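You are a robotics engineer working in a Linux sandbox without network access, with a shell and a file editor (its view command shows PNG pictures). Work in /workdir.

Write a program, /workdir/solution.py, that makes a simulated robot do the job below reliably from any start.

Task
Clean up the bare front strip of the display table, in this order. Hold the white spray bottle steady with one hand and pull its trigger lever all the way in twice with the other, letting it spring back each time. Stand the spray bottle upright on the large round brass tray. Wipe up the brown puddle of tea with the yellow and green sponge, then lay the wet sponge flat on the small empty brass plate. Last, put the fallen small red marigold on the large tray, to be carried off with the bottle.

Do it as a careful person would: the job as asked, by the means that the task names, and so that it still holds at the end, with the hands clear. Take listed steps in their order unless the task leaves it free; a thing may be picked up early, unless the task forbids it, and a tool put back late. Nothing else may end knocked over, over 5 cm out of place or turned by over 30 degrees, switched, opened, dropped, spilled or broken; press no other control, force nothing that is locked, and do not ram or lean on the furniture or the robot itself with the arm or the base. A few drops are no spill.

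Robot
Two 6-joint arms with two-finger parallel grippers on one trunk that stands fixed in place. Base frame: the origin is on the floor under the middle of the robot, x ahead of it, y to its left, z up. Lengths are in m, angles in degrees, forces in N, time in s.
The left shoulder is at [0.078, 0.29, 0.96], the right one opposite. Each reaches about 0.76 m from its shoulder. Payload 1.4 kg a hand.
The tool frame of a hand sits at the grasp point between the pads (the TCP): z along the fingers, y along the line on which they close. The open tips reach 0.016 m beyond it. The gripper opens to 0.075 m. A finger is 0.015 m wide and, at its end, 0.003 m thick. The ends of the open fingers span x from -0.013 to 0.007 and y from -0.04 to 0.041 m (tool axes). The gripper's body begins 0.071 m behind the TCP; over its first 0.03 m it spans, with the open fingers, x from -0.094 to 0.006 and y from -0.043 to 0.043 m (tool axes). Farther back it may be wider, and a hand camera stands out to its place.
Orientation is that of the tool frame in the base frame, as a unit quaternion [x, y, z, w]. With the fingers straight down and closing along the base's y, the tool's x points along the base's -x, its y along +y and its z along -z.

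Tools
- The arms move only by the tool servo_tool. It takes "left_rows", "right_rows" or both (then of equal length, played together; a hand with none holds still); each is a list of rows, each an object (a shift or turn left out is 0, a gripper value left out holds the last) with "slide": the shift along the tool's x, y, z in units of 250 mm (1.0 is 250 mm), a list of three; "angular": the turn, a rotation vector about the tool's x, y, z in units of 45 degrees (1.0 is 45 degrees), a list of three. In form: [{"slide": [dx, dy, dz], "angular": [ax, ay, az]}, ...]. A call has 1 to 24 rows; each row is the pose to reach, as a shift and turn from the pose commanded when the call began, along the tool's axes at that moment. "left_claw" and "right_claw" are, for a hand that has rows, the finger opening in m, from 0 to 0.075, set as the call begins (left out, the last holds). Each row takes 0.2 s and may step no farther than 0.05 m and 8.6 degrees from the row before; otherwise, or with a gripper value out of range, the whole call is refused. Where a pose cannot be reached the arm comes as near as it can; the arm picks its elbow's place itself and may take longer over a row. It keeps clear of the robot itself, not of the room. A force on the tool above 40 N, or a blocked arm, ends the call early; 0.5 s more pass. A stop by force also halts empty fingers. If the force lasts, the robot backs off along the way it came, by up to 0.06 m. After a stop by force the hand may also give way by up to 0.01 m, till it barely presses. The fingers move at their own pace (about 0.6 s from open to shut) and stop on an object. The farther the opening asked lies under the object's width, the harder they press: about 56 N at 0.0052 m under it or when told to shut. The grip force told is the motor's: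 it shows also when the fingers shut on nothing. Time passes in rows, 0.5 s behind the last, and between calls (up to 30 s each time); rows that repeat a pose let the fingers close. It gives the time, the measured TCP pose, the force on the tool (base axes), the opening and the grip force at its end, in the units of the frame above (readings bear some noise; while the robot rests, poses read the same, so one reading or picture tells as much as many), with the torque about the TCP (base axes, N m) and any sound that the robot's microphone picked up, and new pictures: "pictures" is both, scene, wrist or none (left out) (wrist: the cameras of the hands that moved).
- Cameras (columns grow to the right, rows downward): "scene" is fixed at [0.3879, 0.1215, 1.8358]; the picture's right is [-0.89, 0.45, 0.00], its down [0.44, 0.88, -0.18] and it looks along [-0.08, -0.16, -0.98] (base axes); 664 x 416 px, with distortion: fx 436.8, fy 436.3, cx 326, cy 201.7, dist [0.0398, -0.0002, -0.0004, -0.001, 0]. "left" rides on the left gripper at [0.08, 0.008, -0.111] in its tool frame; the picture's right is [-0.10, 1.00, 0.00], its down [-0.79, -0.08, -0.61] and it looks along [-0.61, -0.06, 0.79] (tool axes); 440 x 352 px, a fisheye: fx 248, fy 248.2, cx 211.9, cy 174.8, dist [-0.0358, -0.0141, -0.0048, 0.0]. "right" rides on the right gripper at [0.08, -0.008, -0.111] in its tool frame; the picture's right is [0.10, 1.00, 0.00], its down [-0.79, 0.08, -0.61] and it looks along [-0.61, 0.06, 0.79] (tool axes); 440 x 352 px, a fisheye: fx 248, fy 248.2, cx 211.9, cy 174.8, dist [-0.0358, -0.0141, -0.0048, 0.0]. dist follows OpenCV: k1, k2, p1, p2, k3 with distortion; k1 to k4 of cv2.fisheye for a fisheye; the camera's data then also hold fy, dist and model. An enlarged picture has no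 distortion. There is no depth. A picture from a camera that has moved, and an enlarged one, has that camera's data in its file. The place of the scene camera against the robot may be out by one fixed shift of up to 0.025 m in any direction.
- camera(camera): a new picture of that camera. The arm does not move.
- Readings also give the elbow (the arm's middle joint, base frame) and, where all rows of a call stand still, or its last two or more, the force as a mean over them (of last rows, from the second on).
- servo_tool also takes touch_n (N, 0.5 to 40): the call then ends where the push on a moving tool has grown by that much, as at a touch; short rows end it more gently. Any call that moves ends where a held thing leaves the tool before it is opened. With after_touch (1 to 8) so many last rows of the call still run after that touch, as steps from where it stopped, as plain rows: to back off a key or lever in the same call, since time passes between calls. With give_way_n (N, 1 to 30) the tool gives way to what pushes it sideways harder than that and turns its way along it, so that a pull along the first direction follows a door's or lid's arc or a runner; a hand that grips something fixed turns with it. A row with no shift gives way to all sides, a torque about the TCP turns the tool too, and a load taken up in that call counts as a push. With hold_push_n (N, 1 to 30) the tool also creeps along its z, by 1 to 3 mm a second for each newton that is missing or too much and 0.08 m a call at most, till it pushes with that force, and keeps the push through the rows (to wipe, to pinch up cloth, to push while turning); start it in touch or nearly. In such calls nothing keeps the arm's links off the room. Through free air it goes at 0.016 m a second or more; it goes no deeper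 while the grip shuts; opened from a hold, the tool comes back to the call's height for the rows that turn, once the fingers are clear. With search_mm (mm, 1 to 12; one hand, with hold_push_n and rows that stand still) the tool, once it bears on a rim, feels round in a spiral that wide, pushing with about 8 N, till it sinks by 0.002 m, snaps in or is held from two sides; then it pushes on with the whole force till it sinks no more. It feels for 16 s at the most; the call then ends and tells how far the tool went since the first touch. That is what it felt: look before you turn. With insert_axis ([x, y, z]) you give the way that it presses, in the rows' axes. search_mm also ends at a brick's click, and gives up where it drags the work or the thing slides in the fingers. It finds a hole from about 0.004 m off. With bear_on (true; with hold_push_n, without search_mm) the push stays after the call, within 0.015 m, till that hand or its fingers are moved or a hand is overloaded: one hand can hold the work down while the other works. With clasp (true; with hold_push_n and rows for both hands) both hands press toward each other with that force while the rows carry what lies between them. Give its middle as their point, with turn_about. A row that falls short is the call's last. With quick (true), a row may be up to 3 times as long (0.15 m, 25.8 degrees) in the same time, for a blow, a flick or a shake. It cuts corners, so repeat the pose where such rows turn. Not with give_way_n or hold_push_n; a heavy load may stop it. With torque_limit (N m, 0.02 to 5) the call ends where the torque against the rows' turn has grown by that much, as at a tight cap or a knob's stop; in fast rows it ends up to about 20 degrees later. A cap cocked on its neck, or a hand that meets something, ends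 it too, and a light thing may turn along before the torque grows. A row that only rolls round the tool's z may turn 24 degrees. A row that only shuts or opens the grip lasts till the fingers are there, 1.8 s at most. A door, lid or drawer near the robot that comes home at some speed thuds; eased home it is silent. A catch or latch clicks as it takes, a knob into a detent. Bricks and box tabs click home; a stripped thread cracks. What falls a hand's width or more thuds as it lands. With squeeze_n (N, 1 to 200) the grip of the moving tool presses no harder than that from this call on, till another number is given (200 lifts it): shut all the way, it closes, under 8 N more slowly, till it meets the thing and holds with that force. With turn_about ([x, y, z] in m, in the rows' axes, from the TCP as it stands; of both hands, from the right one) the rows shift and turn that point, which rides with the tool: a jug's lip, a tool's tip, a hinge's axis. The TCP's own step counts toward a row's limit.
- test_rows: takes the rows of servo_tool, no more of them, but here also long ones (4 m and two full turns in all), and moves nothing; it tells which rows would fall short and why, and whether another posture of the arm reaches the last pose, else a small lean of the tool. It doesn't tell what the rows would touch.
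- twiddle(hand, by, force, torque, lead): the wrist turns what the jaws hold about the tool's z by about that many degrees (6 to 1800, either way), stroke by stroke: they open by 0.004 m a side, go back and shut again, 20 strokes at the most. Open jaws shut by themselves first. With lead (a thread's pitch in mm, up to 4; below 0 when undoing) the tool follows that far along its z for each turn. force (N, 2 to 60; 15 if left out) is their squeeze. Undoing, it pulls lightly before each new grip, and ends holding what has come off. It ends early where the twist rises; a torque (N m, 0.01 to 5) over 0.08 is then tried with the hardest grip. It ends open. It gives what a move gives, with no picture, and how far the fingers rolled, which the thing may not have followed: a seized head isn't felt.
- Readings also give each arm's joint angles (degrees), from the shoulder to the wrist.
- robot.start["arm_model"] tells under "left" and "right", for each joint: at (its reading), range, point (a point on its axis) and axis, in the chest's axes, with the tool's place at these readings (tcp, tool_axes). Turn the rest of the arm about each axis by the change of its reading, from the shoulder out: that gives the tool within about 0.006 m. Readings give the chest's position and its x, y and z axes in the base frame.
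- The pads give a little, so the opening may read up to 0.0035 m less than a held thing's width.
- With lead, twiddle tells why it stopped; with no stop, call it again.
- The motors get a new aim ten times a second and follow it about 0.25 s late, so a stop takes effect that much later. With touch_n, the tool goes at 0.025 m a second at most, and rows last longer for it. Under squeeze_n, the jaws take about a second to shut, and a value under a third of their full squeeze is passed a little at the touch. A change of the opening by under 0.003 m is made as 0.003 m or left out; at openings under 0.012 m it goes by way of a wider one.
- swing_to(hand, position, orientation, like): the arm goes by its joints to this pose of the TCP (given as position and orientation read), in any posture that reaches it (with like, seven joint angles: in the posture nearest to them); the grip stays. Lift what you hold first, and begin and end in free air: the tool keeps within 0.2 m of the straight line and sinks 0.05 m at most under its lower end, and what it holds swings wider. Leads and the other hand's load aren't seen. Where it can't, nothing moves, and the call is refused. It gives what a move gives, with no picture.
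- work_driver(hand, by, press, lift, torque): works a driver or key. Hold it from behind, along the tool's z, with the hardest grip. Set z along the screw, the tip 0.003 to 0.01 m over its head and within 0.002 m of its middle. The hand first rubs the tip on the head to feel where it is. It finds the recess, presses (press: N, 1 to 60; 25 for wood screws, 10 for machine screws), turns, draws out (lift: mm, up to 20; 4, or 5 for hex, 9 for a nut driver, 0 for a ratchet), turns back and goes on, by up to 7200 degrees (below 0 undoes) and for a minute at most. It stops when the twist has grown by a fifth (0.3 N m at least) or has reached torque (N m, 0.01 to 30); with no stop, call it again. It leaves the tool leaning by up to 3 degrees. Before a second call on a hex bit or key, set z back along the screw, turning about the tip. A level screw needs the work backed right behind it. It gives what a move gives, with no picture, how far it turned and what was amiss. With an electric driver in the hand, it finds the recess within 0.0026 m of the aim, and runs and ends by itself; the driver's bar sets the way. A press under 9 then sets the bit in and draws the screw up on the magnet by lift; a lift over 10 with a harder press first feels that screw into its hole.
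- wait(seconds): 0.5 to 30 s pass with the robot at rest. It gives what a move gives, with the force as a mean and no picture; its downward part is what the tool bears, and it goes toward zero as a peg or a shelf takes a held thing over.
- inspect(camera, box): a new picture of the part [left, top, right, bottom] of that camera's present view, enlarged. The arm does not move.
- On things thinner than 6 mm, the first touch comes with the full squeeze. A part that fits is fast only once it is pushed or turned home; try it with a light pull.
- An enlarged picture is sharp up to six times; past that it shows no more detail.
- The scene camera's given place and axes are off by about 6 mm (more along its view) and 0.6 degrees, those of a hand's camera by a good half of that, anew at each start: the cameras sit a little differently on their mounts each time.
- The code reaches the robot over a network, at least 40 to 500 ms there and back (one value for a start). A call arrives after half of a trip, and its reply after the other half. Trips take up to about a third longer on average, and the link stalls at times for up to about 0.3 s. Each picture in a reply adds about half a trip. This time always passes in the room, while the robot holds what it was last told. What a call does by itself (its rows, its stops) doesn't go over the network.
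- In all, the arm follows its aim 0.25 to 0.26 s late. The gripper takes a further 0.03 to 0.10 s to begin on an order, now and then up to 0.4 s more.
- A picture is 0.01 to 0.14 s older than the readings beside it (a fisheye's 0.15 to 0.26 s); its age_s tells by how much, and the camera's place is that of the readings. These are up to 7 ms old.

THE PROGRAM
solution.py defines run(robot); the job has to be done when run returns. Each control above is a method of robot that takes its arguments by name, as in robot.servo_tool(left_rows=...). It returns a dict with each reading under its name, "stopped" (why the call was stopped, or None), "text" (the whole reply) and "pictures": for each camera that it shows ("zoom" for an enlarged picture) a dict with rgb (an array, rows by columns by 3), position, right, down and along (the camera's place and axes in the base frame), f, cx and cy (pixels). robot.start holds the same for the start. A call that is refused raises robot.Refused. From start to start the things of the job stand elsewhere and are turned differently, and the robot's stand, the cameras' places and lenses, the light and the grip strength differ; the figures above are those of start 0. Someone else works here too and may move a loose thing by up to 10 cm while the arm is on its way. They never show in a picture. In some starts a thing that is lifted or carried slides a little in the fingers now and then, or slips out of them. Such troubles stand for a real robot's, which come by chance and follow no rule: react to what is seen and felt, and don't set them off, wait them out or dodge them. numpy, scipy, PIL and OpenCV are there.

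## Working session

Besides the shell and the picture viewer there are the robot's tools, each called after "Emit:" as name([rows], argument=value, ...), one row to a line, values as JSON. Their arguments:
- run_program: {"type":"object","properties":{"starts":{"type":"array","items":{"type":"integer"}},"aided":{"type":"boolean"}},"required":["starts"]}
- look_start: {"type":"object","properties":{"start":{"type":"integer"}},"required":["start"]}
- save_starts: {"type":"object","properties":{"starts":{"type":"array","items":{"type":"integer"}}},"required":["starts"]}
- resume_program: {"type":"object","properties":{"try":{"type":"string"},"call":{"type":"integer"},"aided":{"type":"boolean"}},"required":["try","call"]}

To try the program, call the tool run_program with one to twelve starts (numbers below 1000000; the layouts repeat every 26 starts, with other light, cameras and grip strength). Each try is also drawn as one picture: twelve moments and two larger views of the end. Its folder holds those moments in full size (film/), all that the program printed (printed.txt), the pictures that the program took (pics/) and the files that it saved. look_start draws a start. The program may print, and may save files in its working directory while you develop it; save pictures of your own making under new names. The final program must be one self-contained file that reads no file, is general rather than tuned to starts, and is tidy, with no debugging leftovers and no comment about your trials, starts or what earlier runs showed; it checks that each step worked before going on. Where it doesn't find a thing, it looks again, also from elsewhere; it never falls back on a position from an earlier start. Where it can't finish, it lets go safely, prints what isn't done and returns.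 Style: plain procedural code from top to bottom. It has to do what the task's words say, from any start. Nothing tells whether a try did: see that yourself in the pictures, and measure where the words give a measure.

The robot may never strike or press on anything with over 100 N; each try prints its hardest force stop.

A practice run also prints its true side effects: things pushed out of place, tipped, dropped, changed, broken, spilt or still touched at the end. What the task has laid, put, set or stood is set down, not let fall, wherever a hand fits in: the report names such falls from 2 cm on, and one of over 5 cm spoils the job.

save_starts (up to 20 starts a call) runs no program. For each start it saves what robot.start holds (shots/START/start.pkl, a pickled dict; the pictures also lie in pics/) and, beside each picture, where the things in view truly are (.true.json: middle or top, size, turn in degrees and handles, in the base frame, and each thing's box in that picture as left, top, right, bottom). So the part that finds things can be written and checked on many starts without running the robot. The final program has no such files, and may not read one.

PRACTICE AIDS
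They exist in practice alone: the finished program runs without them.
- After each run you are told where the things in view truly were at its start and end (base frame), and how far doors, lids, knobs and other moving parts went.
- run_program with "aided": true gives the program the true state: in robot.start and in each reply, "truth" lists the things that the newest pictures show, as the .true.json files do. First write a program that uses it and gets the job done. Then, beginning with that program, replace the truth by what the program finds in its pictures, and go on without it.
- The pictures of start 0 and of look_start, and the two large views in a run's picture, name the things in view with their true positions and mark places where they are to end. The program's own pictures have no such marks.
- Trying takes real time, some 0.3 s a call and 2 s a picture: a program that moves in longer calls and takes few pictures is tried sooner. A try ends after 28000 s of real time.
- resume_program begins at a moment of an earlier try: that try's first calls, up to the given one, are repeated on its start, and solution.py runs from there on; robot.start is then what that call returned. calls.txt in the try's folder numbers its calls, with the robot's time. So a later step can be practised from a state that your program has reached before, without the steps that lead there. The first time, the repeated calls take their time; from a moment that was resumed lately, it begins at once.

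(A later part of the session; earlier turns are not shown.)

```bash
cd /workdir && cat dev/p2_vision.py
```

```text
def project(view, points):
    points = np.asarray(points, float) - view["position"]
    x, y, z = points @ view["right"], points @ view["down"], points @ view["along"]
    if view.get("model") == "fisheye":
        radius = np.maximum(np.hypot(x, y), 1e-9)
        angle = np.arctan2(radius, z)
        scale = angle * np.polyval([*view["dist"][::-1], 1], np.minimum(angle, 1.25) ** 2) / radius
    else:
        z = np.maximum(z, 1e-3)
        k1, k2 = view.get("dist", (0, 0))[:2]
        scale = np.polyval([k2, k1, 1], (x * x + y * y) / (z * z)) / z
    return np.stack([view["f"] * x * scale + view["cx"], view.get("fy", view["f"]) * y * scale + view["cy"]], -1)


def scale_at(view, point):
    """Pixels to a metre at that point."""
    return np.linalg.norm(project(view, point + 0.001 * view["right"]) - project(view, point)) * 1000


def ramp(value, zero, one):
    return np.clip((value - zero) / (one - zero), 0, 1).astype(np.float32)


def tints(rgb, blur=0.7):
    """Log ratios red to green and green to blue, which shading hardly changes, and the brightness."""
    rgb = cv2.GaussianBlur(rgb.astype(np.float32), (0, 0), blur)
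    logs = np.log(rgb + 8)
    return logs[..., 0] - logs[..., 1], logs[..., 1] - logs[..., 2], rgb.max(-1)


def mount_error(view, place, axes, opening):
    """How far a hand's camera sits off its given place, in tool axes, from where it sees the fingertips."""
    tips = np.array([place + axes @ [0.006, side * (opening / 2 + 0.002), 0.0145] for side in (-1, 1)])
    seen = []
    for column, row in project(view, tips).astype(int):
        window = cv2.resize(view["rgb"][row - 25:row + 45, column - 35:column + 35], None, fx=3, fy=3,
                            interpolation=cv2.INTER_CUBIC)
        warm, _, bright = tints(window, 1.5)
        finger = bright[-30:] < np.percentile(bright[-30:], 15)
        grey = ((bright < 0.55 * bright[-30:][finger].mean() + 0.45 * np.percentile(bright[:60], 60))
                & (warm > np.median(warm[-30:][finger]) - 0.18))
        labels = ndimage.label(ndimage.binary_opening(grey, np.ones((4, 4))))[0]
        rows, columns = np.nonzero(labels == max(1, np.bincount(labels[-1], labels[-1] > 0).argmax()))
        if len(rows) < 600 or rows.min() == 0 or (rows < rows.min() + 24).sum() > 600:
            return None
        seen.append([column - 35 + (columns[rows < rows.min() + 9].mean() - 1) / 3, row - 25 + (rows.min() - 1) / 3])
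    slopes = np.array([(project(view, tips - 0.001 * axis) - project(view, tips)).ravel() * 1000 for axis in axes.T])
    error = np.linalg.lstsq(slopes.T, (seen - project(view, tips)).ravel(), rcond=None)[0]
    return error if np.linalg.norm(error) < 0.016 else None


def ring(radius_x, radius_y, height, squareness=2.0, count=24):
    angles = np.linspace(0, 2 * np.pi, count, endpoint=False)
    x, y = np.cos(angles), np.sin(angles)
    norm = (np.abs(x) ** squareness + np.abs(y) ** squareness) ** (1 / squareness)
    return np.column_stack([radius_x * x / norm, radius_y * y / norm, np.full(count, height)])


def drum(radius, low, high):
    return np.vstack([ring(radius, radius, low), ring(radius, radius, high)])


def slab(outline, width):
    return np.array([[x, side * width / 2, z] for x, z in outline for side in (-1, 1)])


def render(view, parts, place, axes):
    """Picture of convex parts at a pose, painted in their order."""
    canvas = np.zeros(view["rgb"].shape, np.uint8)
    for points, paint in parts:
        pixels = np.clip(project(view, points @ axes.T + place), -3000, 3000)
        cv2.fillConvexPoly(canvas, cv2.convexHull(np.int32(pixels * 16)), paint, cv2.LINE_AA, 4)
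    return canvas.astype(np.float32) / 255


def render_bottle(view, place, axes, pulled=0.0):
    """The bottle, its origin in the middle of the collar and its x towards the nozzle."""
    ahead, _, above = axes.T @ (view["position"] - place)
    body = [(np.vstack([ring(0.053, 0.029, -COLLAR, 2.6), ring(0.053, 0.029, -0.122, 2.6)]), LABEL),
            (np.vstack([ring(0.053, 0.029, -0.122, 2.6), ring(0.046, 0.027, -0.103, 2.5),
                        ring(0.015, 0.014, -0.040)]), WHITE)]
    neck = [(drum(0.0144, -0.040, -0.0094), WHITE)]
    collar = [(drum(0.017, -0.0094, 0.0094), ORANGE), (drum(0.011, 0.0094, 0.022), ORANGE)]
    tail = [(slab([(-0.019, 0.020), (-0.019, 0.051), (-0.031, 0.043), (-0.040, 0.012), (-0.035, 0.009)], 0.024), WHITE)]
    head = [(slab([(-0.019, 0.020), (0.0456, 0.029), (0.0456, 0.051), (-0.019, 0.051)], 0.024), WHITE)]
    nozzle = [(slab([(0.0456, 0.0335), (0.0597, 0.0335), (0.0597, 0.0473), (0.0456, 0.0473)], 0.0156), ORANGE)]
    pivot = np.array([0.0365, 0, 0.029])
    lever = [((slab(outline, 0.0134) - pivot) @ turn([0, pulled, 0]).T + pivot, ORANGE)
             for outline in ([(0.0346, 0.028), (0.0416, 0.028), (0.0489, 0.002), (0.0421, 0.002)],
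                             [(0.0489, 0.002), (0.0421, 0.002), (0.0405, -0.019), (0.0453, -0.019)])]
    column = neck + collar if above > -0.0094 else collar + neck
    middle = tail + column + lever if ahead > -0.019 else lever + column + tail
    top = head + nozzle if ahead > 0.0456 else nozzle + head
    return render(view, body + middle + top if above > 0.022 + 0.14 * ahead else body + top + middle, place, axes)


def fingers_seen(view):
    """Where the camera's own fingers hide the view, 0 to 1."""
    if "hand" not in view:
        return np.zeros(view["rgb"].shape[:2], np.float32)
    place, axes, opening = view["hand"]
    blade = np.array([[0.008, -0.001, 0.017], [-0.003, -0.001, 0.017], [0.008, 0.004, 0.017], [-0.065, -0.001, -0.05],
                      [0.011, -0.001, -0.055], [0.011, 0.03, -0.055], [-0.06, 0.03, -0.055]]) + [0, opening / 2, 0]
    return render(view, [(blade, WHITE), (blade * [1, -1, 1], WHITE)], place, axes)[..., 1]


def fit_shape(draw, evidence, weight, guess, steps, spreads, blurs):
    """Least-squares fit of the drawing `draw(values)` to the evidence, from coarse to fine.

    `spreads` says how far each value is expected to lie from its guess; `blurs` are in pixels."""
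    values, steps, spreads = np.array(guess, float), np.array(steps, float), np.array(spreads, float)
    for blur in blurs:
        for _ in range(4):
            def misfit(at):
                return cv2.GaussianBlur((draw(at) - evidence) * weight, (0, 0), blur).ravel()
            residual = misfit(values)
            slopes = np.array([(misfit(values + step) - misfit(values - step)) / 2 for step in np.diag(steps)])
            normal = slopes @ slopes.T
            noise = 1.0 * blur
            prior = noise * (steps / spreads) ** 2
            change = np.linalg.solve(normal + np.diag(prior), -slopes @ residual - prior * (values - guess) / steps)
            values += steps * change * min(1, 8 / max(np.abs(change).max(), 1e-9))
            if np.abs(change).max() < 0.15:
                break
    return values


def bottle_colours(rgb):
    """How surely each pixel is the bottle's orange, and its white."""
    red, green, blue = cv2.split(cv2.GaussianBlur(rgb.astype(np.float32), (0, 0), 0.8))
    hue = (green - blue) / np.maximum(red - blue, 1)
    orange = (ramp((red - blue) / (red + 8), 0.33, 0.47) * ramp(hue, 0.2, 0.3) * ramp(hue, 0.62, 0.52)
              * ramp(red, 60, 90))
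    warm, yellow, bright = tints(rgb)
    return orange, ramp(np.hypot(warm - 0.02, yellow - 0.02), 0.16, 0.08) * ramp(bright, 90, 130)


def crop(view, points, margin, longest=200):
    """The part of a view round some points, shrunk if it is large."""
    pixels = project(view, points)
    left, top = np.maximum(pixels.min(0) - margin, 0).astype(int)
    right, bottom = np.maximum(pixels.max(0) + margin, 0).astype(int)
    rgb = view["rgb"][top:bottom, left:right]
    if min(rgb.shape[:2]) < 12:
        return None
    factor = min(1.0, longest / max(rgb.shape))
    return dict(view, rgb=cv2.resize(rgb, None, fx=factor, fy=factor, interpolation=cv2.INTER_AREA),
                f=view["f"] * factor, fy=view.get("fy", view["f"]) * factor,
                cx=(view["cx"] - left + 0.5) * factor - 0.5, cy=(view["cy"] - top + 0.5) * factor - 0.5)


def slide_template(pairs):
    """Best total match of (evidence, template) pairs of one size, and the pixel shift that gives it."""
    rows, columns = pairs[0][0].shape
    size = (2 * rows, 2 * columns)
    score = np.fft.irfft2(sum(np.fft.rfft2(evidence, size) * np.conj(np.fft.rfft2(template, size))
                              for evidence, template in pairs), size)
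    row, column = np.unravel_index(score.argmax(), size)
    return score.max(), np.array([wrap(column, size[1]), wrap(row, size[0])])


def halo(mask, width):
    size = 2 * max(1, int(width)) + 1
    return cv2.dilate(mask, np.ones((size, size))) - mask


def bottle_match(view, place, axes, pulled=0.0):
    """Overlap of the model's orange with the picture's, and the white share of its white, each 0 to 1."""
    orange, white = bottle_colours(view["rgb"])
    drawn = render_bottle(view, place, axes, pulled) * (1 - fingers_seen(view))[..., None]
    shown = (drawn[..., 0] * orange).sum()
    spilt = (halo(drawn[..., 0], 0.003 * scale_at(view, place)) * orange * (1 - drawn[..., 2])).sum()
    return shown / (drawn[..., 0].sum() + spilt + 1), (drawn[..., 1] * white).sum() / (drawn[..., 1].sum() + 1)


def fit_bottle(view, place, yaw, spreads, pulled=0.0):
    """Refine the collar's place, the bottle's axes and the lever's angle from a near guess."""
    orange_points = slab([(-0.017, -0.018), (-0.017, 0.022), (0.0597, -0.018), (0.0597, 0.048)], 0.034)
    view = crop(view, orange_points @ turn(UP * yaw).T + place, 0.014 * scale_at(view, place))
    if view is None:
        return None
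    sharp = scale_at(view, place) * 0.001

    def pose(values):
        return values[:3], turn([*values[4:6], 0]) @ turn(UP * values[3]), values[6]

    def draw(values):
        at, axes, angle = pose(values)
        return render_bottle(view, at, axes, angle)[..., 0]

    label = render_bottle(view, place, turn(UP * yaw))[..., 2]
    weight = (1 - label - halo(label, 4 * sharp)) * (1 - fingers_seen(view))
    values = fit_shape(draw, bottle_colours(view["rgb"])[0], weight, [*place, yaw, 0, 0, pulled],
                       [0.001, 0.001, 0.001, 2, 2, 2, 2], spreads, np.maximum(0.8, sharp * np.array([3, 1.5, 0.7])))
    at, axes, angle = pose(values)
    return dict(place=at, yaw=values[3], lean=np.r_[values[4:6], 0], pulled=angle, match=bottle_match(view, at, axes, angle))


def bottle_from_hand(view, place, yaw):
    """The bottle as a hand's camera sees it, searched for round where it is expected."""
    small = crop(view, place[None], 1000, 150)
    orange, white = bottle_colours(small["rgb"])
    best = (-np.inf, place)
    for factor in (0.87, 0.93, 1.0, 1.07, 1.15):
        at = view["position"] + (place - view["position"]) * factor
        drawn = render_bottle(small, at, turn(UP * yaw))
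        near = np.float32(render(small, [(drum(0.06, -0.05, 0.06), WHITE)], at, np.eye(3))[..., 1])
        rim = halo(drawn[..., 0], 0.004 * scale_at(small, at))
        score, shift = slide_template([(2 * orange - 1, drawn[..., 0] - 0.4 * rim),
                                       (white - 1, 0.3 * drawn[..., 1] * near)])
        score = (score - 0.4 * rim.sum()) / (drawn[..., 0].sum() + 1)
        depth = (at - view["position"]) @ view["along"]
        if score > best[0]:
            best = (score, at + (shift[0] * view["right"] + shift[1] * view["down"]) * depth / small["f"])
    return fit_bottle(view, best[1], yaw, [0.02, 0.02, 0.02, 3, 3, 3, 0.05])


def flatten(view, corner, size, height, cell):
    """The view as seen from straight above on a level plane: rows run along x, columns along y."""
    x, y = np.meshgrid(*[corner[k] + cell * np.arange(int(size[k] / cell)) for k in (0, 1)], indexing="ij")
    pixels = project(view, np.dstack([x, y, np.full_like(x, height)])).astype(np.float32)
    return cv2.remap(view["rgb"], pixels[..., 0], pixels[..., 1], cv2.INTER_LINEAR), x, y


def patch(inside, cell, half):
    """Template from a test on offsets along x and y."""
    offsets = cell * np.arange(-int(half / cell), int(half / cell) + 1)
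    return np.float32(inside(*np.meshgrid(offsets, offsets, indexing="ij")))


def mean_over(evidence, template):
    return cv2.filter2D(evidence, -1, template / template.sum(), borderType=cv2.BORDER_CONSTANT)


def find_cloth(view):
    """A place on the edge at which the cloth begins."""
    rgb, x, _ = flatten(view, (0.25, -0.5), (0.65, 1.0), TABLE, 0.004)
    warm, yellow, bright = tints(rgb, 1.5)
    shown = bright > 0
    cloth = (shown & (warm < -0.2) & (yellow < 0.15)).sum(1) / np.maximum(shown.sum(1), 60)
    return dict(place=np.array([x[np.argmax(cloth > 0.35), 0], 0, TABLE])) if cloth.max() > 0.35 else None


def strip_map(view, height, cell=0.002):
    return flatten(view, (room["cloth"] - STRIP - 0.04, -0.7), (STRIP + 0.18, 1.4), height, cell)


def bare_tints(view):
    """The tints and the brightness of the bare top in this view."""
    warm, yellow, bright = tints(flatten(view, (room["cloth"] - 0.24, -0.7), (0.21, 1.4), TABLE, 0.004)[0], 1.0)
    bare = bright >= 0.75 * np.percentile(bright[bright >= min(60, bright.max())], 75)
    return np.median(warm[bare]), np.median(yellow[bare]), np.median(bright[bare])


def bottle_from_above(view):
    """Places and yaws at which a white head with an orange nozzle shows, the likeliest first."""
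    rgb, x, y = strip_map(view, TABLE + COLLAR + 0.049)
    orange, white = bottle_colours(rgb)
    scores = []
    yaws = np.arange(0, 360, 10)
    for yaw in yaws:
        def box(back, front, side):
            def inside(dx, dy):
                ahead = dx * heading(yaw)[0] + dy * heading(yaw)[1]
                return (ahead > back) & (ahead < front) & (np.abs(dy * heading(yaw)[0] - dx * heading(yaw)[1]) < side)
            return patch(inside, 0.002, 0.075)
        scores.append(mean_over(white, box(-0.03, 0.043, 0.011)) * mean_over(orange, box(0.047, 0.057, 0.007)))
    best, which = np.max(scores, 0), np.argmax(scores, 0)
    peaks = np.argwhere((best == ndimage.maximum_filter(best, 9)) & (best > 0.1))
    found = []
    for row, column in sorted(peaks, key=lambda peak: -best[tuple(peak)])[:12]:
        place, yaw = np.array([x[row, column], y[row, column], TABLE + COLLAR]), yaws[which[row, column]]
        near = crop(view, place[None], 0.2 * scale_at(view, place), 400)
        found.append((np.prod(bottle_match(near, place, turn(UP * yaw))) + 0.3 * best[row, column], place, yaw))
    return [entry[1:] for entry in sorted(found, key=lambda entry: -entry[0])]


def sponge_green(rgb):
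    warm, yellow, _ = tints(rgb)
    return ramp(warm, -0.1, -0.3) * ramp(yellow, 0.1, 0.22)


def marigold_red(rgb):
    warm, yellow, _ = tints(rgb)
    return ramp(warm, 0.45, 0.75) * ramp(warm - 2 * yellow, -0.1, 0.1)


def brass(rgb, bare):
    """How surely each pixel is brass, and how much it tells: glare and the grey arm tell nothing."""
    warm, yellow, _ = tints(rgb)
    metal = ramp(yellow - bare[1] - 0.5 * np.minimum(warm - bare[0], 0), 0.06, 0.16)
    metal *= ramp(warm, -0.25, -0.1) * ramp(warm, 0.6, 0.45)
    colourless = ramp(warm - bare[0], -0.05, -0.09) * ramp(warm - bare[0], -0.35, -0.25)
    return metal, np.maximum(metal, 1 - colourless)


def sponge_pad(low=-0.006, high=0.0):
    """The green pad, or with other heights any layer of the sponge; origin in the middle of its top."""
    corners = [np.array([x * (SPONGE[0] / 2 - 0.007), y * (SPONGE[1] / 2 - 0.007), 0]) for x in (-1, 1) for y in (-1, 1)]
    return np.vstack([drum(0.007, low, high) + corner for corner in corners])


def dish_shape(radius, depth):
    return np.vstack([ring(radius, radius, 0, count=60), ring(radius - 0.012, radius - 0.012, -depth, count=60)])


def marigold_shape():
    return np.vstack([ring(radius, radius, height)
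                      for radius, height in ((0.008, -0.011), (0.0155, -0.004), (0.0155, 0.003), (0.009, 0.011))])


def fit_solid(view, points, colours, place, yaw, spreads, blurs=(6, 3, 1)):
    """Refine the place, yaw and lean of a convex thing of one colour; `colours` gives evidence and weight."""
    view = crop(view, points @ turn(UP * yaw).T + place, 0.03 * scale_at(view, place))
    if view is None:
        return None
    evidence, weight = colours(view)
    weight = weight * (1 - fingers_seen(view)) * (ndimage.maximum_filter(view["rgb"].max(-1), 3) > 12)

    def pose(values):
        return values[:3], turn([*values[4:], 0]) @ turn(UP * values[3])

    def draw(values):
        return render(view, [(points, WHITE)], *pose(values))[..., 1]

    sharp = 0.001 * scale_at(view, place)
    values = fit_shape(draw, evidence, weight, [*place, yaw, 0, 0], [0.001, 0.001, 0.001, 2, 2, 2], spreads,
                       np.maximum(0.8, sharp * np.array(blurs)))
    drawn = draw(values)
    spilt = (halo(drawn, 4 * sharp) * evidence * weight).sum()
    match = (drawn * evidence * weight).sum() / ((drawn * weight).sum() + spilt + 1)
    return dict(place=values[:3], yaw=values[3], lean=np.r_[values[4:], 0], match=match)


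def peak(score, x, y, height):
    best = np.unravel_index(score.argmax(), score.shape)
    return np.array([x[best[-2:]], y[best[-2:]], height]), score[best], best[0]


def find_sponge(view):
    rgb, x, y = strip_map(view, TABLE + SPONGE[2], 0.003)
    green = sponge_green(rgb)
    yaws, scores = np.arange(0, 180, 10), []
    for yaw in yaws:
        def box(margin):
            return patch(lambda dx, dy: (np.abs(dx * heading(yaw)[0] + dy * heading(yaw)[1]) < SPONGE[0] / 2 + margin)
                         & (np.abs(dy * heading(yaw)[0] - dx * heading(yaw)[1]) < SPONGE[1] / 2 + margin), 0.003, 0.08)
        scores.append(mean_over(green, box(0)) - mean_over(green, box(0.016) - box(0.003)))
    place, score, which = peak(np.array(scores) - 0.25 * (x > room["cloth"] + 0.01), x, y, TABLE + SPONGE[2])
    if score < 0.45:
        return None
    found = fit_solid(view, sponge_pad(), lambda part: (sponge_green(part["rgb"]), 1.0), place, yaws[which],
                      [0.02, 0.02, view_slack(view), 30, *[view_lean(view)] * 2])
    return found if found and found["match"] > 0.7 else None


def find_marigold(view):
    rgb, x, y = strip_map(view, TABLE + 0.014)
    red = marigold_red(rgb)
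    score = (mean_over(red, patch(lambda dx, dy: np.hypot(dx, dy) < 0.015, 0.002, 0.016))
             - 1.5 * mean_over(red, patch(lambda dx, dy: np.abs(np.hypot(dx, dy) - 0.029) < 0.005, 0.002, 0.035)))
    place, score, _ = peak(score - 0.3 * (x > room["cloth"] + 0.01), x, y, TABLE + 0.012)
    if score < 0.4:
        return None
    found = fit_solid(view, marigold_shape(), lambda part: (marigold_red(part["rgb"]), 1.0), place, 0,
                      [0.02, 0.02, view_slack(view), 0.01, 0.01, 0.01], (3, 1))
    return found if found and found["match"] > 0.6 else None


def find_dish(view, dish):
    radius, depth = dish
    bare = bare_tints(view)
    rgb, x, y = strip_map(view, TABLE + depth, 0.003)
    metal, weight = brass(rgb, bare)

    def band(evidence, inner, outer):
        return mean_over(evidence, patch(lambda dx, dy: (np.hypot(dx, dy) >= inner) & (np.hypot(dx, dy) < outer),
                                         0.003, outer))
    votes = (2 * metal - 1) * weight * (rgb.max(-1) > 0)
    score = (band(votes, radius - 0.014, radius - 0.002) + 0.3 * band(votes, 0, radius - 0.014)
             - 1.5 * band(metal, radius + 0.005, radius + 0.017) - 0.5 * band(metal, radius + 0.017, radius + 0.04))
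    place, score, _ = peak(score, x, y, TABLE + depth)
    if score < 0.25:
        return None

    def rim(part):
        metal, weight = brass(part["rgb"], bare)
        inside = render(part, [(ring(radius - 0.025, radius - 0.025, 0), WHITE)], place, np.eye(3))[..., 1]
        return metal, weight * (1 - inside)
    found = fit_solid(view, dish_shape(radius, depth), rim, place, 0,
                      [0.02, 0.02, view_slack(view), 0.01, *[view_lean(view)] * 2])
    return found if found and found["match"] > 0.55 else None


def find_tray(view):
    return find_dish(view, TRAY)


def find_plate(view):
    return find_dish(view, PLATE)


def view_slack(view):
    """How far the height of a thing on the table may seem off in this view."""
    return 0.015 if "hand" in view else 1e-4


def view_lean(view):
    return 3.0 if "hand" in view else 0.01


def tea_spots(view, others):
    """Points of the strip that are brown with tea, one to a square millimetre, leaving out (place, radius) `others`."""
    bare = bare_tints(view)
    rgb, x, y = flatten(view, (room["cloth"] - STRIP, -0.7), (STRIP - 0.006, 1.4), TABLE, 0.001)
    warm, yellow, bright = tints(rgb, 1.2)
    free = (ndimage.minimum_filter(bright, 7) > 0) & (bright > 0.4 * bare[2])
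    for place, radius in others:
        free &= np.hypot(x - place[0], y - place[1]) > radius
    tea = (yellow - bare[1] > 0.1 + 0.6 * np.maximum(warm - bare[0], 0)) & (np.abs(warm - bare[0] - 0.06) < 0.14)
    tea = ndimage.binary_opening(free & tea, np.ones((3, 3)))
    labels = ndimage.label(ndimage.maximum_filter(tea, 15))[0][tea]
    return np.column_stack([x[tea], y[tea], np.full(len(labels), TABLE)]), labels


def find_puddle(view, others):
    points, labels = tea_spots(view, others)
    if len(points) == 0 or np.bincount(labels).max() < 500:
        return None
    points = points[labels == np.bincount(labels).argmax()]
    return dict(place=(points.min(0) + points.max(0)) / 2, points=points)
```

```bash
cd /workdir && cat dev/p3_task.py
```

```text
def look(robot, camera, around=None, half=0.08):
    """A new picture; with `around`, enlarged to `half` metres on each side of that point."""
    view = robot.camera(camera=camera)["pictures"][camera]
    if camera in SIDE and room[camera] is None and gap(camera) > 0.07:
        room[camera] = mount_error(view, *tool(camera), gap(camera))
    if around is not None:
        middle, size = project(view, around), half * scale_at(view, around)
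        limit = np.array(view["rgb"].shape[1::-1])
        box = np.r_[np.clip(middle - size, 0, limit - 40), np.clip(middle + size, 40, limit)]
        view = robot.inspect(camera=camera, box=[int(edge) for edge in box])["pictures"]["zoom"]
    if camera in SIDE:
        error = np.zeros(3) if room[camera] is None else room[camera]
        view = dict(view, position=view["position"] + tool(camera)[1] @ error, hand=(*tool(camera), gap(camera)))
    return dict(view, camera=camera)


def search(robot, find, near=None):
    """What `find` makes of the first view in which it succeeds: from above, from above again, then from each hand."""
    for camera, around in (("scene", None), ("scene", near), ("left", None), ("right", None)):
        if camera in SIDE:
            fold_to(robot, camera, -25 * SIDE[camera])
        found = find(look(robot, camera, around, 0.2))
        note("search", find.__name__, camera, found)
        if camera in SIDE:
            park(robot, camera)
        if found:
            return dict(found, camera=camera)
    return None


def find_bottle(robot, view):
    """The standing bottle, confirmed in an enlarged picture."""
    tried = []
    for guess, _ in bottle_from_above(view):
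        if len(tried) < 3 and all(apart(guess, other) > 0.08 for other in tried):
            tried.append(guess)
            close = look(robot, view["camera"], guess - 0.03 * UP, 0.16)
            for place, yaw in bottle_from_above(close)[:3]:
                found = fit_bottle(close, place, yaw, [0.01, 0.01, view_slack(close), 15, *[view_lean(close)] * 2, 0.01])
                note("candidate", found)
                if found and found["match"][0] > 0.58 and found["match"][1] > 0.7:
                    return found
    return None


def search_bottle(robot):
    return search(robot, lambda view: find_bottle(robot, view))


def apart(first, second):
    return np.linalg.norm((first - second)[:2])


def for_hand(hand, thing):
    """Where this hand's readings put a thing: the fixed camera and each arm are a little off."""
    return thing["place"] + shift[hand] * (thing["camera"] == "scene")


def learn_shift(hand, seen, place, within):
    """Take the hand's offset from a thing seen both ways, unless that thing seems to have been moved in between."""
    if seen["camera"] == "scene" and apart(place, for_hand(hand, seen)) < within:
        shift[hand] = (place - seen["place"]) * [1, 1, 0]
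    note("shift", hand, shift[hand])


def let_go(robot, hand, away, opening=0.075):
    """Open the fingers and draw the hand back."""
    grip(robot, hand, opening)
    move(robot, hand, tool(hand)[0] + away)


def bottle_near(robot, hand, place, yaw):
    found = bottle_from_hand(look(robot, hand, place + 0.012 * UP), place, yaw)
    note("bottle_near", hand, found)
    return found if found and found["match"][0] > 0.5 and found["match"][1] > 0.2 else None


def squared_to(bottle, azimuth, pitch):
    """An attitude rolled to stand square to the bottle as the hand's own camera sees it."""
    return turn(heading(azimuth) * np.clip(bottle["lean"] @ heading(azimuth), -6, 6)) @ attitude(azimuth, pitch)


def head_point(place, yaw):
    return place + 0.008 * heading(yaw) + 0.039 * UP


def head_leeway(hand, place, azimuth, pitch):
    if abs(wrap(azimuth - outward(hand, place))) > 85:
        return -90
    return min(leeway(hand, head_point(place, azimuth) - back * heading(azimuth), attitude(azimuth, pitch))
               for back in (0.0, 0.11))


def liftable(place, pitch):
    return head_leeway("left", place + 0.04 * UP, outward("left", place), pitch) > 7


def plan_head_grip(bottle):
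    """The hand, azimuth and pitch for taking the bottle by its head: the left hand if it can."""
    pitches = {"left": [pitch for pitch in (25, 15) if liftable(bottle["place"], pitch)], "right": (25, 15)}
    options = [(abs(skew) + 15 * (hand == "right") + 0.8 * (25 - pitch), hand, wrap(bottle["yaw"] + facing + skew), pitch)
               for hand in SIDE for facing in (0, 180) for skew in range(-24, 25, 6) for pitch in pitches[hand]]
    return next((option[1:] for option in sorted(options)
                 if head_leeway(option[1], bottle["place"], *option[2:]) > 6), None)


def take_bottle(robot, hand, seen, azimuth, pitch):
    """Home in on the bottle's head and grip it by its flat sides."""
    place, yaw = for_hand(hand, seen), seen["yaw"]
    reach(robot, hand, head_point(place, yaw) - 0.13 * heading(azimuth), attitude(azimuth, pitch), 0.0, claw=0.075)
    if seen["camera"] == "scene":
        again = find_bottle(robot, look(robot, "scene"))
        if again and (apart(again["place"], seen["place"]) > 0.012 or abs(wrap(again["yaw"] - yaw)) > 12):
            return None
    for back, slack in ((0.085, 0.08), (0.0, 0.02)):
        near = bottle_near(robot, hand, place, yaw)
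        if near is None or apart(near["place"], place) > slack:
            return None
        place, axes = near["place"], squared_to(near, azimuth, pitch)
        if not settle(robot, hand, head_point(place, near["yaw"]) - back * heading(azimuth), axes):
            let_go(robot, hand, -0.06 * heading(azimuth))
            return None
    grip(robot, hand, 0.0, 6, squeeze_n=200)
    if not 0.017 < gap(hand) < 0.03:
        let_go(robot, hand, -0.1 * heading(azimuth))
        return None
    facing = 180 * (abs(wrap(yaw - azimuth)) > 90)
    hold = (head_point(0, facing), turn(-UP * azimuth) @ axes)
    place = tool(hand)[0] - turn(UP * azimuth) @ hold[0]
    learn_shift(hand, seen, place, 0.06)
    note("peek")
    return dict(place=place, azimuth=azimuth, facing=facing, pitch=pitch, hold=hold)


def hold_pose(bottle, place, azimuth):
    """The pose of the hand on the held bottle with its collar at `place` and the fingers pointing to `azimuth`."""
    return place + turn(UP * azimuth) @ bottle["hold"][0], turn(UP * azimuth) @ bottle["hold"][1]


def lead_bottle(robot, hand, bottle, *legs):
    """Lead the held bottle along legs of (collar place, azimuth, share of its weight borne, rows), easing each one.

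    True if it got there and is still held."""
    state, waypoints = np.r_[bottle["place"], bottle["azimuth"], bottle.get("share", 0)], []
    for place, azimuth, share, rows in legs:
        start, end = state, np.r_[place, azimuth, share]
        for part in np.arange(1, rows + 1) / rows:
            state = start + (end - start) * (part - np.sin(2 * np.pi * part) / 12)
            waypoints.append(braced(hand, *hold_pose(bottle, state[:3], state[3]), state[4] * BOTTLE_WEIGHT))
    bottle.update(place=state[:3], azimuth=state[3], share=state[4])
    arrived = command(robot, hand, waypoints, 0.049, 8.4)
    note("peek")
    return arrived and gap(hand) > 0.015


def spin_bottle(robot, hand, bottle, place, azimuth):
    """Turn the held bottle where it stands, or slide it to a place nearby, with part of its weight taken off."""
    rows = 2 + int(abs(azimuth - bottle["azimuth"]) / 5 + apart(place, bottle["place"]) / 0.008)
    return lead_bottle(robot, hand, bottle, (bottle["place"], bottle["azimuth"], 0.4, 3), (place, azimuth, 0.4, rows),
                       (place, azimuth, 0, 3))


def release_bottle(robot, hand, bottle, height):
    """Bring the hand square over the bottle's foot, the collar at `height`, and only then let go."""
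    for _ in range(3):
        place, axes = tool(hand)
        bottle["azimuth"] = azimuth_of(axes[:, 1]) - 90
        lean = axes @ hold_pose(bottle, 0, bottle["azimuth"])[1].T
        foot = place - lean @ (hold_pose(bottle, 0, bottle["azimuth"])[0] + COLLAR * UP)
        note("release", turn_of(lean), foot)
        if gap(hand) < 0.015 or (np.linalg.norm(turn_of(lean)) < 2 and abs(foot[2] + COLLAR - height) < 0.012):
            break
        command(robot, hand, [hold_pose(bottle, np.r_[foot[:2], height - 0.003], bottle["azimuth"])], 0.01, 2)
        note("peek")
    let_go(robot, hand, -0.11 * heading(bottle["azimuth"]))


def turn_for_left(robot, bottle):
    """With the right hand, turn the bottle, and draw it nearer if need be, so that the left hand can take it."""
    toward = -heading(outward("left", bottle["place"]))
    place = next(bottle["place"] + way * toward for way in np.arange(0, 0.3, 0.02)
                 if liftable(bottle["place"] + (way - 0.01) * toward, 15) or way > 0.15)
    azimuth = max(range(-60, 11, 5), key=lambda option: min(head_leeway("left", place, option, 15),
                                                            head_leeway("right", place, option, bottle["pitch"])))
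    spin_bottle(robot, "right", bottle, place, azimuth)
    release_bottle(robot, "right", bottle, place[2])


def lever_point(place, yaw, azimuth):
    """Between the neck and the lever, low enough for the fingers to pass under the head."""
    return place + 0.016 * heading(yaw) - 0.024 * UP - 0.007 * heading(azimuth)


def lever_angle(robot, near):
    found = fit_bottle(look(robot, "right", near["place"] + 0.012 * UP), near["place"], near["yaw"],
                       [0.008, 0.008, 0.008, 3, 3, 3, 20], 10.0)
    note("lever", found and found["pulled"], found)
    return found["pulled"] if found else 10.0


def pull_trigger(robot, bottle):
    """With the right hand, pinch the lever against the neck of the held bottle and let it spring back, till twice done."""
    place = bottle["place"] - shift["left"] + shift["right"]
    yaw, azimuth = bottle["azimuth"] + bottle["facing"], bottle["azimuth"] + 90
    start = lever_point(place, yaw, azimuth) - 0.11 * heading(azimuth)
    pitch = next((pitch for pitch in (0, 5, 10, 15) if leeway("right", start, attitude(azimuth, pitch)) > 3), 20)
    reach(robot, "right", start, attitude(azimuth, pitch), 0.0, claw=0.075)
    for back in (0.06, 0.035, 0.0):
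        near = bottle_near(robot, "right", place, yaw)
        if near is None:
            break
        place, square = near["place"], azimuth + np.clip(wrap(near["yaw"] - yaw), -6, 6)
        axes = turn(5 * np.cross(heading(yaw), UP)) @ squared_to(near, square, pitch)
        if not settle(robot, "right", lever_point(place, near["yaw"], square) - back * heading(square), axes, 0.0015):
            break
    else:
        shift["right"] = (place - bottle["place"] + shift["left"]) * [1, 1, 0]
        lever_angle(robot, near)
        while room["pulls"] < 2 and gap("left") > 0.015:
            grip(robot, "right", 0.0, 8, squeeze_n=200)
            pulled = now["heard"] == "click" or 0.04 < gap("right") < 0.055
            lever_angle(robot, near)
            grip(robot, "right", 0.075, 6)
            room["pulls"] += pulled
            if not pulled or lever_angle(robot, near) > 70:
                break
    let_go(robot, "right", -0.1 * heading(azimuth))
    park(robot, "right")


def carry_to_tray(robot, bottle):
    """Lift the held bottle over the tray, see that the tray is still there, and stand the bottle off its middle."""
    height, place = bottle["place"][2], bottle["place"]
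    tray = find_tray(look(robot, "scene"))
    tray = dict(tray, camera="scene") if tray else room["tray"]
    legs = [(place + 0.04 * UP, bottle["azimuth"], 1.05, 7)]
    for _ in range(3):
        azimuth = outward("left", tray["place"]) - 30
        goal = np.r_[for_hand("left", tray)[:2], height + DISH_FLOOR] + 0.03 * heading(azimuth + 90)
        rows = min(17, 5 + int(apart(goal, bottle["place"]) / 0.02))
        note("goal", goal, azimuth)
        if not lead_bottle(robot, "left", bottle, *legs, (goal + 0.035 * UP, azimuth, 1, rows)):
            return height
        legs, again = [], find_tray(look(robot, "scene"))
        note("tray again", again)
        if again is None or apart(again["place"], tray["place"]) < 0.015:
            break
        tray = dict(again, camera="scene")
    lead_bottle(robot, "left", bottle, (goal - 0.01 * UP, azimuth, 1, 12), (goal - 0.003 * UP, azimuth, 0, 8))
    return goal[2]


def do_bottle(robot):
    """Pull the trigger twice and stand the bottle on the tray."""
    note("watch", "spray bottle")
    for attempts_left in range(7, -1, -1):
        seen, room["tray"] = search_bottle(robot), search(robot, find_tray)
        if seen is None or room["tray"] is None:
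            return False
        if room["pulls"] >= 2 and apart(seen["place"], room["tray"]["place"]) < 0.05:
            return True
        plan = plan_head_grip(seen)
        note("plan", plan)
        if plan is None or not attempts_left:
            return False
        hand = plan[0]
        bottle = take_bottle(robot, hand, seen, *plan[1:])
        if bottle and hand == "right":
            turn_for_left(robot, bottle)
        elif bottle:
            height = bottle["place"][2]
            if spin_bottle(robot, hand, bottle, bottle["place"], outward(hand, bottle["place"])):
                for _ in range(2):
                    if room["pulls"] < 2:
                        pull_trigger(robot, bottle)
                if room["pulls"] >= 2:
                    height = carry_to_tray(robot, bottle)
            release_bottle(robot, hand, bottle, height)
        park(robot, hand)


def take_from_table(robot, hand, seen, find, plan, above, squeeze):
    """Home in on a thing with the hand's camera, close on it with the TCP `above` its origin, and lift it a little.

    `plan` gives the azimuth and pitch for a thing, or None. Gives the TCP's height at the grip and the pitch."""
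    thing, grasp = dict(seen, place=for_hand(hand, seen)), None
    for clearance in (0.07, 0.035, 0.0):
        moved = thing["place"]
        thing = find(look(robot, hand)) if grasp else thing
        note("near", thing)
        if thing is None or (clearance == 0 and apart(thing["place"], moved) > 0.02) or plan(thing) is None:
            return None
        first, grasp = grasp is None, plan(thing)
        place, axes = thing["place"] + (above + clearance) * UP, attitude(*grasp)
        if first:
            reach(robot, hand, place, axes, 0.08, claw=0.075)
        elif not settle(robot, hand, place, axes, step=0.01):
            let_go(robot, hand, 0.08 * UP)
            return None
    grip(robot, hand, 0.0, 10, squeeze_n=squeeze)
    height = tool(hand)[0][2]
    settle(robot, hand, np.r_[place[:2], height + 0.03], axes, 0.006)
    if not holding(hand):
        let_go(robot, hand, 0.05 * UP)
        return None
    learn_shift(hand, seen, thing["place"], 0.03)
    note("peek")
    return height, grasp[1]


def holding(hand):
    return 0.008 < gap(hand) < 0.068


def carry(robot, hand, place, axes, within=0.004):
    return settle(robot, hand, place, axes, within, step=0.02) and holding(hand)


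def set_down(robot, hand, height, opening=0.075):
    """Lower what the hand holds till it rests, let go and draw back."""
    place, axes = tool(hand)
    settle(robot, hand, np.r_[place[:2], height + 0.006], axes, 0.003, 2, 0.008)
    move(robot, hand, np.r_[place[:2], height - 0.008], step=0.005)
    note("peek")
    let_go(robot, hand, 0.06 * UP - 0.03 * axes[:, 2], opening)


def plan_sponge_grip(sponge, places):
    """Across the sponge, as steeply as lets the right hand reach all the places."""
    facing = outward("right", sponge["place"])
    azimuth = facing + wrap(sponge["yaw"] - facing, 180)
    for pitch in (70, 60, 50):
        poses = [(sponge["place"], azimuth)] + [(place + 0.04 * heading(outward("right", place)), outward("right", place))
                                                for place in places]
        if all(leeway("right", np.r_[place[:2], TABLE + 0.07], attitude(way, pitch)) > 6 for place, way in poses):
            return azimuth, pitch
    return None


def plan_wipe(tea, others, pitch):
    """The middle, radius and hand azimuth of a circling wipe that covers the tea and spares the (place, radius) `others`."""
    middle, tea = (tea.min(0) + tea.max(0)) / 2, tea[::1 + len(tea) // 600]
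    points = np.vstack([tea] + [place for place, _ in others])[:, :2]
    offsets = np.stack(np.meshgrid(*[np.arange(-0.04, 0.041, 0.005)] * 2), -1).reshape(-1, 2)
    options = []
    for swerve in range(-45, 61, 15):
        azimuth = outward("right", middle) + swerve
        room_left = leeway("right", middle + 0.04 * heading(azimuth - swerve) + 0.06 * UP, attitude(azimuth, pitch))
        local = (points - (middle[:2] + offsets)[:, None]) @ turn(UP * azimuth)[:2, :2]
        outside = np.linalg.norm(np.maximum(np.abs(local) - np.array(SPONGE[:2]) / 2 + 0.007, 0), axis=-1) - 0.007
        for radius in (0.02, 0.025, 0.03):
            cover = radius - outside[:, :len(tea)].max(1)
            clear = (outside[:, len(tea):] - [size for _, size in others]).min(1, initial=1) - radius
            score = (2 * np.minimum(cover, 0.015) + np.minimum(clear, 0.012) - 0.03 * np.linalg.norm(offsets, axis=1)
                     - 0.1 * radius - 1e-5 * abs(swerve) + 0.002 * min(room_left - 6, 0))
            options.append((score.max(), *(middle[:2] + offsets[score.argmax()]), radius, azimuth))
    _, x, y, radius, azimuth = max(options)
    return np.array([x, y, TABLE]), radius, azimuth


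def wipe(robot, middle, radius, axes, height):
    """Press the sponge down lightly and circle it twice, the command led out by as much as the sponge trails it."""
    start = np.r_[middle[:2], height]
    if not carry(robot, "right", start + 0.025 * UP, axes):
        return False
    centre, commanded = aim["right"][0] + start - tool("right")[0], aim["right"][1]
    command(robot, "right", [(centre - 0.012 * UP, commanded)], 0.008)
    centre[2], trail = min(centre[2], aim["right"][0][2] + tool("right")[0][2] - height + 0.012) - 0.012, 0.015
    for _ in range(2):
        lap = [(centre + np.hypot(radius, trail) * heading(angle), commanded) for angle in range(0, 451, 20)]
        if not command(robot, "right", lap, 0.015):
            return False
        trail = np.clip(apart(tool("right")[0] - start, aim["right"][0] - centre), 0.005, 0.03)
        note("trail", trail, apart(tool("right")[0], start))
        note("peek")
    command(robot, "right", [(centre, commanded), (centre + 0.04 * UP, commanded)], 0.012)
    return holding("right")


def tea_left(robot, others):
    """What is still wet where the puddle was."""
    puddle = room["puddle"]
    points = tea_spots(look(robot, "scene", puddle["place"], 0.13), others)[0]
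    reach_of_puddle = np.linalg.norm(puddle["points"] - puddle["place"], axis=1).max() + 0.025
    points = points[np.linalg.norm(points - puddle["place"], axis=1) < reach_of_puddle]
    note("tea left", len(points))
    return points if len(points) > 25 else points[:0]


def do_sponge(robot):
    """Wipe up the tea and lay the sponge on the plate."""
    note("watch", "sponge")
    for attempts_left in range(6, -1, -1):
        sponge, plate = search(robot, find_sponge), search(robot, find_plate)
        if sponge is None or plate is None:
            return False
        if room["dry"] and apart(sponge["place"], plate["place"]) < 0.013 + 0.002 * (5 - attempts_left):
            return True
        marigold = search(robot, find_marigold)
        others = [(room["tray"]["place"], TRAY[0]), (plate["place"], PLATE[0])]
        others += [(marigold["place"], 0.016)] if marigold else []
        hidden = [(place, radius + 0.011) for place, radius in others]
        room["puddle"] = room["puddle"] or search(robot, lambda view: find_puddle(view, hidden + [(sponge["place"], 0.06)]))
        if room["puddle"] is None or not attempts_left:
            return False
        places = [for_hand("right", thing) for thing in (room["puddle"], plate)]
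        taken = take_from_table(robot, "right", sponge, find_sponge, lambda found: plan_sponge_grip(found, places),
                                -0.004, 12)
        if taken:
            height, pitch = taken
            axes = attitude(outward("right", plate["place"]), pitch)
            over_plate = np.r_[for_hand("right", plate)[:2], height + 0.035]
            tea = room["puddle"]["points"]
            for _ in range(6):
                if room["dry"]:
                    break
                middle, radius, azimuth = plan_wipe(tea, others, pitch)
                note("wipe", middle, radius, azimuth)
                middle = for_hand("right", dict(room["puddle"], place=middle))
                if not (wipe(robot, middle, radius, attitude(azimuth, pitch), height)
                        and carry(robot, "right", over_plate, axes, 0.008)):
                    break
                tea = tea_left(robot, hidden)
                room["dry"] = len(tea) == 0
            if holding("right") and carry(robot, "right", over_plate, axes, 0.008):
                for _ in range(2):
                    near = find_plate(look(robot, "right"))
                    note("plate near", near)
                    if near is None or not carry(robot, "right", np.r_[near["place"][:2], height + 0.028], axes, 0.003):
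                        break
            set_down(robot, "right", height + DISH_FLOOR)
            note("after", find_plate(look(robot, "right")), find_sponge(look(robot, "right")))
        park(robot, "right")


def clear_of(bottle, place, azimuth):
    """The room between the standing bottle and a slanted hand with its TCP at `place`."""
    spine = [bottle["place"] + side * 0.024 * heading(bottle["yaw"]) for side in (-1, 0, 1)]
    return min(apart(place - back * heading(azimuth), point) - width - 0.03
               for back, width in ((0.0, 0.03), (0.04, 0.06), (0.1, 0.05), (0.2, 0.04)) for point in spine)


def plan_marigold_grip(place, bottle):
    options = [(min(clear_of(bottle, place, azimuth), 0.04) - 0.0002 * abs(swerve) + 0.001 * pitch, azimuth, pitch)
               for swerve in range(-60, 91, 15) for azimuth in [outward("left", place) + swerve] for pitch in (50, 45, 40)]
    return next((option[1:] for option in sorted(options, reverse=True)
                 if leeway("left", place + 0.05 * UP, attitude(*option[1:])) > 4), None)


def plan_marigold_spot(tray, bottle, pitch):
    """A spot on the tray and the hand's azimuth there, as clear of the bottle as can be."""
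    options = [(clear_of(bottle, tray + 0.058 * heading(side), azimuth) - 0.0001 * abs(wrap(side + 90)), side, azimuth)
               for side in range(-180, 180, 10) for azimuth in range(-60, 81, 10)]
    for _, side, azimuth in sorted(options, reverse=True):
        spot = np.r_[tray[:2], TABLE + 0.05] + 0.058 * heading(side)
        if all(leeway("left", spot - back * heading(azimuth), attitude(azimuth, pitch)) > 4 for back in (0, 0.06)):
            return 0.058 * heading(side), azimuth
    return None


def do_marigold(robot):
    """Put the marigold on the tray, beside the bottle."""
    note("watch", "red marigold")
    for attempts_left in range(5, -1, -1):
        tray, bottle = search(robot, find_tray), search_bottle(robot)
        marigold = search(robot, find_marigold, tray and tray["place"])
        if marigold is None or tray is None or bottle is None:
            return False
        if apart(marigold["place"], tray["place"]) < 0.09:
            return True
        if not attempts_left:
            return False
        bottle = dict(bottle, place=for_hand("left", bottle))
        taken = take_from_table(robot, "left", marigold, find_marigold,
                                lambda found: plan_marigold_grip(found["place"], bottle), 0.008, 6)
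        if taken:
            height, pitch = taken
            offset, azimuth = plan_marigold_spot(for_hand("left", tray), bottle, pitch) or (None, None)
            note("spot", offset, azimuth)
            if offset is not None:
                axes, spot = attitude(azimuth, pitch), np.r_[for_hand("left", tray)[:2], height + 0.033] + offset
                if carry(robot, "left", spot - 0.06 * heading(azimuth), axes, 0.008):
                    near = find_tray(look(robot, "left"))
                    note("tray near", near, spot - offset)
                    carry(robot, "left", spot, axes)
            set_down(robot, "left", height + DISH_FLOOR, 0.055)
        park(robot, "left")


def run(robot):
    now.update(robot.start)
    room.update(pulls=0, puddle=None, dry=False)
    for hand in SIDE:
        aim[hand], shift[hand] = tool(hand), np.zeros(3)
        room[hand] = mount_error(robot.start["pictures"][hand], *tool(hand), gap(hand))
    for hand in SIDE:
        park(robot, hand)
    room["cloth"] = search(robot, find_cloth)["place"][0]
    print(do_bottle(robot) and do_sponge(robot) and do_marigold(robot))
```

```bash
cd /workdir && cat dev/p4_dev.py dev/build.sh dev/lg.sh dev/h.py dev/show.py dev/mk.sh
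```

```text
import pickle
np.set_printoptions(precision=4, suppress=True, linewidth=220)
DATA = []
ROBOT = []
WATCH = ["spray bottle"]
LOG = open("log.txt", "w")


def brief(value):
    if isinstance(value, dict):
        return "{" + " ".join(f"{k}={len(v) if k == 'points' else brief(np.round(v[:2], 1) if k == 'lean' else v)}" for k, v in value.items() if k not in ("hold", "pulled", "axes")) + "}"
    if isinstance(value, (float, np.floating)):
        return f"{value:.4g}"
    if isinstance(value, (tuple, list)):
        return "(" + " ".join(brief(v) for v in value) + ")"
    return str(value)


def note(*what):
    if what[0] == "watch":
        WATCH[:] = what[1:]
        return
    if what[0] == "peek":
        ROBOT[0].camera(camera="scene")
        return
    print("   #", *[brief(w) for w in what], file=LOG, flush=True)


class Logged:
    def __init__(self, robot):
        self.robot, self.start, self.Refused, self.count = robot, robot.start, robot.Refused, 0

    def __getattr__(self, name):
        def call(**options):
            import inspect
            reply = getattr(self.robot, name)(**options)
            self.count += 1
            who = [f.function for f in inspect.stack()[1:5] if f.function not in ("command", "move", "sweep", "call")][:2]
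            text = f"{self.count} {'<'.join(who)}"
            for hand in SIDE:
                if hand + "_rows" in options:
                    rows = options[hand + "_rows"]
                    want = tool(hand)[0] + tool(hand)[1] @ np.array(rows[-1]["slide"]) * 0.25
                    cmd = aim[hand][0] + aim[hand][1] @ np.array(rows[-1]["slide"]) * 0.25
                    axes = Rotation.from_quat(reply[hand + "_orientation"]).as_matrix()
                    text += (f" {hand[0]} n{len(rows)} at {np.array(reply[hand + '_position'])} err {np.round((reply[hand + '_position'] - want) * 1000, 1)}"
                             f" sag {np.round((reply[hand + '_position'] - cmd) * 1000).astype(int)} az {azimuth_of(axes[:, 1]) - 90:.1f} p {-np.degrees(np.arcsin(axes[2, 2])):.1f} r {np.degrees(np.arcsin(axes[2, 1])):.1f}"
                             f" F {reply[hand + '_contact_force']} gap {reply[hand + '_finger_gap']} {reply[hand + '_grip_force']}")
            if reply.get("stopped"):
                text += " STOP " + str(reply["stopped"])
            extra = [l for l in reply["text"].splitlines() if not l.startswith(("stops so", "left_", "right_", "chest", "time_s", "stopped", "left j", "right j")) and name == "servo_tool"]
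            text += " | ".join([""] + extra)[:300]
            if reply.get("pictures"):
                DATA.append(dict(tag=f"{self.count} {name} {options.get('camera')} {who[-1]}", pictures=reply["pictures"], truth=reply.get("truth"),
                                 now={k: v for k, v in now.items() if k not in ("pictures", "truth", "text", "arm_model")}, room=dict(room)))
                text += f" {name} {options.get('camera')}"
                if name == "camera":
                    for t in reply.get("truth") or []:
                        if t["name"] in WATCH:
                            text += f" T:{t['name'][:5]} {t['centre']} y{t.get('yaw')} t{t.get('tilt')} z{t.get('foot_top_z', [0])[0]}"
                        if t["name"] == "spray bottle trigger" and "spray bottle" in WATCH:
                            text += f" trig {t['now']}"
            if name != "inspect":
                print(text, file=LOG, flush=True)
            return reply
        return call


plain_run = run


def run(robot):
    try:
        ROBOT.append(Logged(robot))
        plain_run(ROBOT[0])
    finally:
        pickle.dump(DATA, open("data.pkl", "wb"))
#!/bin/bash
# dev build (with logging); "final" strips note(...) lines and the logging wrapper
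cd /workdir
if [ "$1" = final ]; then cat dev/p1_motion.py dev/p2_vision.py dev/p3_task.py | grep -v '^ *note(' > solution.py
else cat dev/p1_motion.py dev/p2_vision.py dev/p3_task.py dev/p4_dev.py > solution.py; fi
python3 -m py_compile solution.py && wc -l solution.py
#!/bin/bash
# compact log: dev/lg.sh rundir [grep -v pattern]
grep -v "settle<\|fold_to<\|look<search\|look<bottle_near\|look<find_bottle${2:+\\|$2}" /workdir/runs/$1*/log.txt | sed 's/ err \[[^]]*\]//; s/  */ /g' | cut -c1-${W:-170}
import pickle,glob,sys,re,json,time
sys.path.insert(0,'/workdir/dev');from show import sheet
exec(open('/workdir/dev/p1_motion.py').read()+open('/workdir/dev/p2_vision.py').read())
np.set_printoptions(precision=2,suppress=True,linewidth=200)
def truth(s):
    T={}
    for c in ('scene','left','right'):
        for t in json.load(open(f'/workdir/shots/{s%26 if s>=40 else s}/pics/000_{c}.true.json'))['things']: T.setdefault(t['name'],t)
    return T
def overlay(view,d):
    im=view['rgb'].copy()
    for ch,col in((1,(0,255,0)),(0,(0,255,255))):
        cs,_=cv2.findContours(np.uint8(d[...,ch]>0.5),cv2.RETR_LIST,cv2.CHAIN_APPROX_NONE);cv2.drawContours(im,cs,-1,col,1)
    return im
import sys,pickle,re
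from PIL import Image,ImageDraw
def sheet(items,cols,h,out='/workdir/dev/v.png'):
    ims=[]
    for tag,a in items:
        i=Image.fromarray(a);i=i.resize((int(i.width*h/i.height),h),Image.LANCZOS);d=ImageDraw.Draw(i);d.rectangle((0,0,6*len(tag)+4,12),fill=(0,0,0));d.text((2,0),tag,fill=(255,255,0));ims.append(i)
    w=max(i.width for i in ims);rows=(len(ims)+cols-1)//cols
    W=Image.new('RGB',(w*min(cols,len(ims)),h*rows))
    for k,i in enumerate(ims):W.paste(i,((k%cols)*w,(k//cols)*h))
    W.save(out)
if __name__=='__main__':
    items=[]
    for r in sys.argv[4:]:
        for d in pickle.load(open(r+'/data.pkl','rb')):
            if re.search(sys.argv[3],d['tag']):
                for p in d['pictures'].values():items.append((r.split('start')[-1]+' '+d['tag'],p['rgb']))
    sheet(items,int(sys.argv[1]),int(sys.argv[2]))
#!/bin/bash
# usage: dev/mk.sh START script  -> experiment solution.py for resume
cd /workdir; python3 - "$1" "$2" <<'PY'
import pickle,sys
S=pickle.load(open(f'shots/{sys.argv[1]}/start.pkl','rb'))
open('solution.py','w').write(open('dev/p1_motion.py').read()+open('dev/p2_vision.py').read()+'\nARM='+repr({'arm_model':S['arm_model']})+'\n'+open(sys.argv[2]).read())
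PY
python3 -m py_compile solution.py
```

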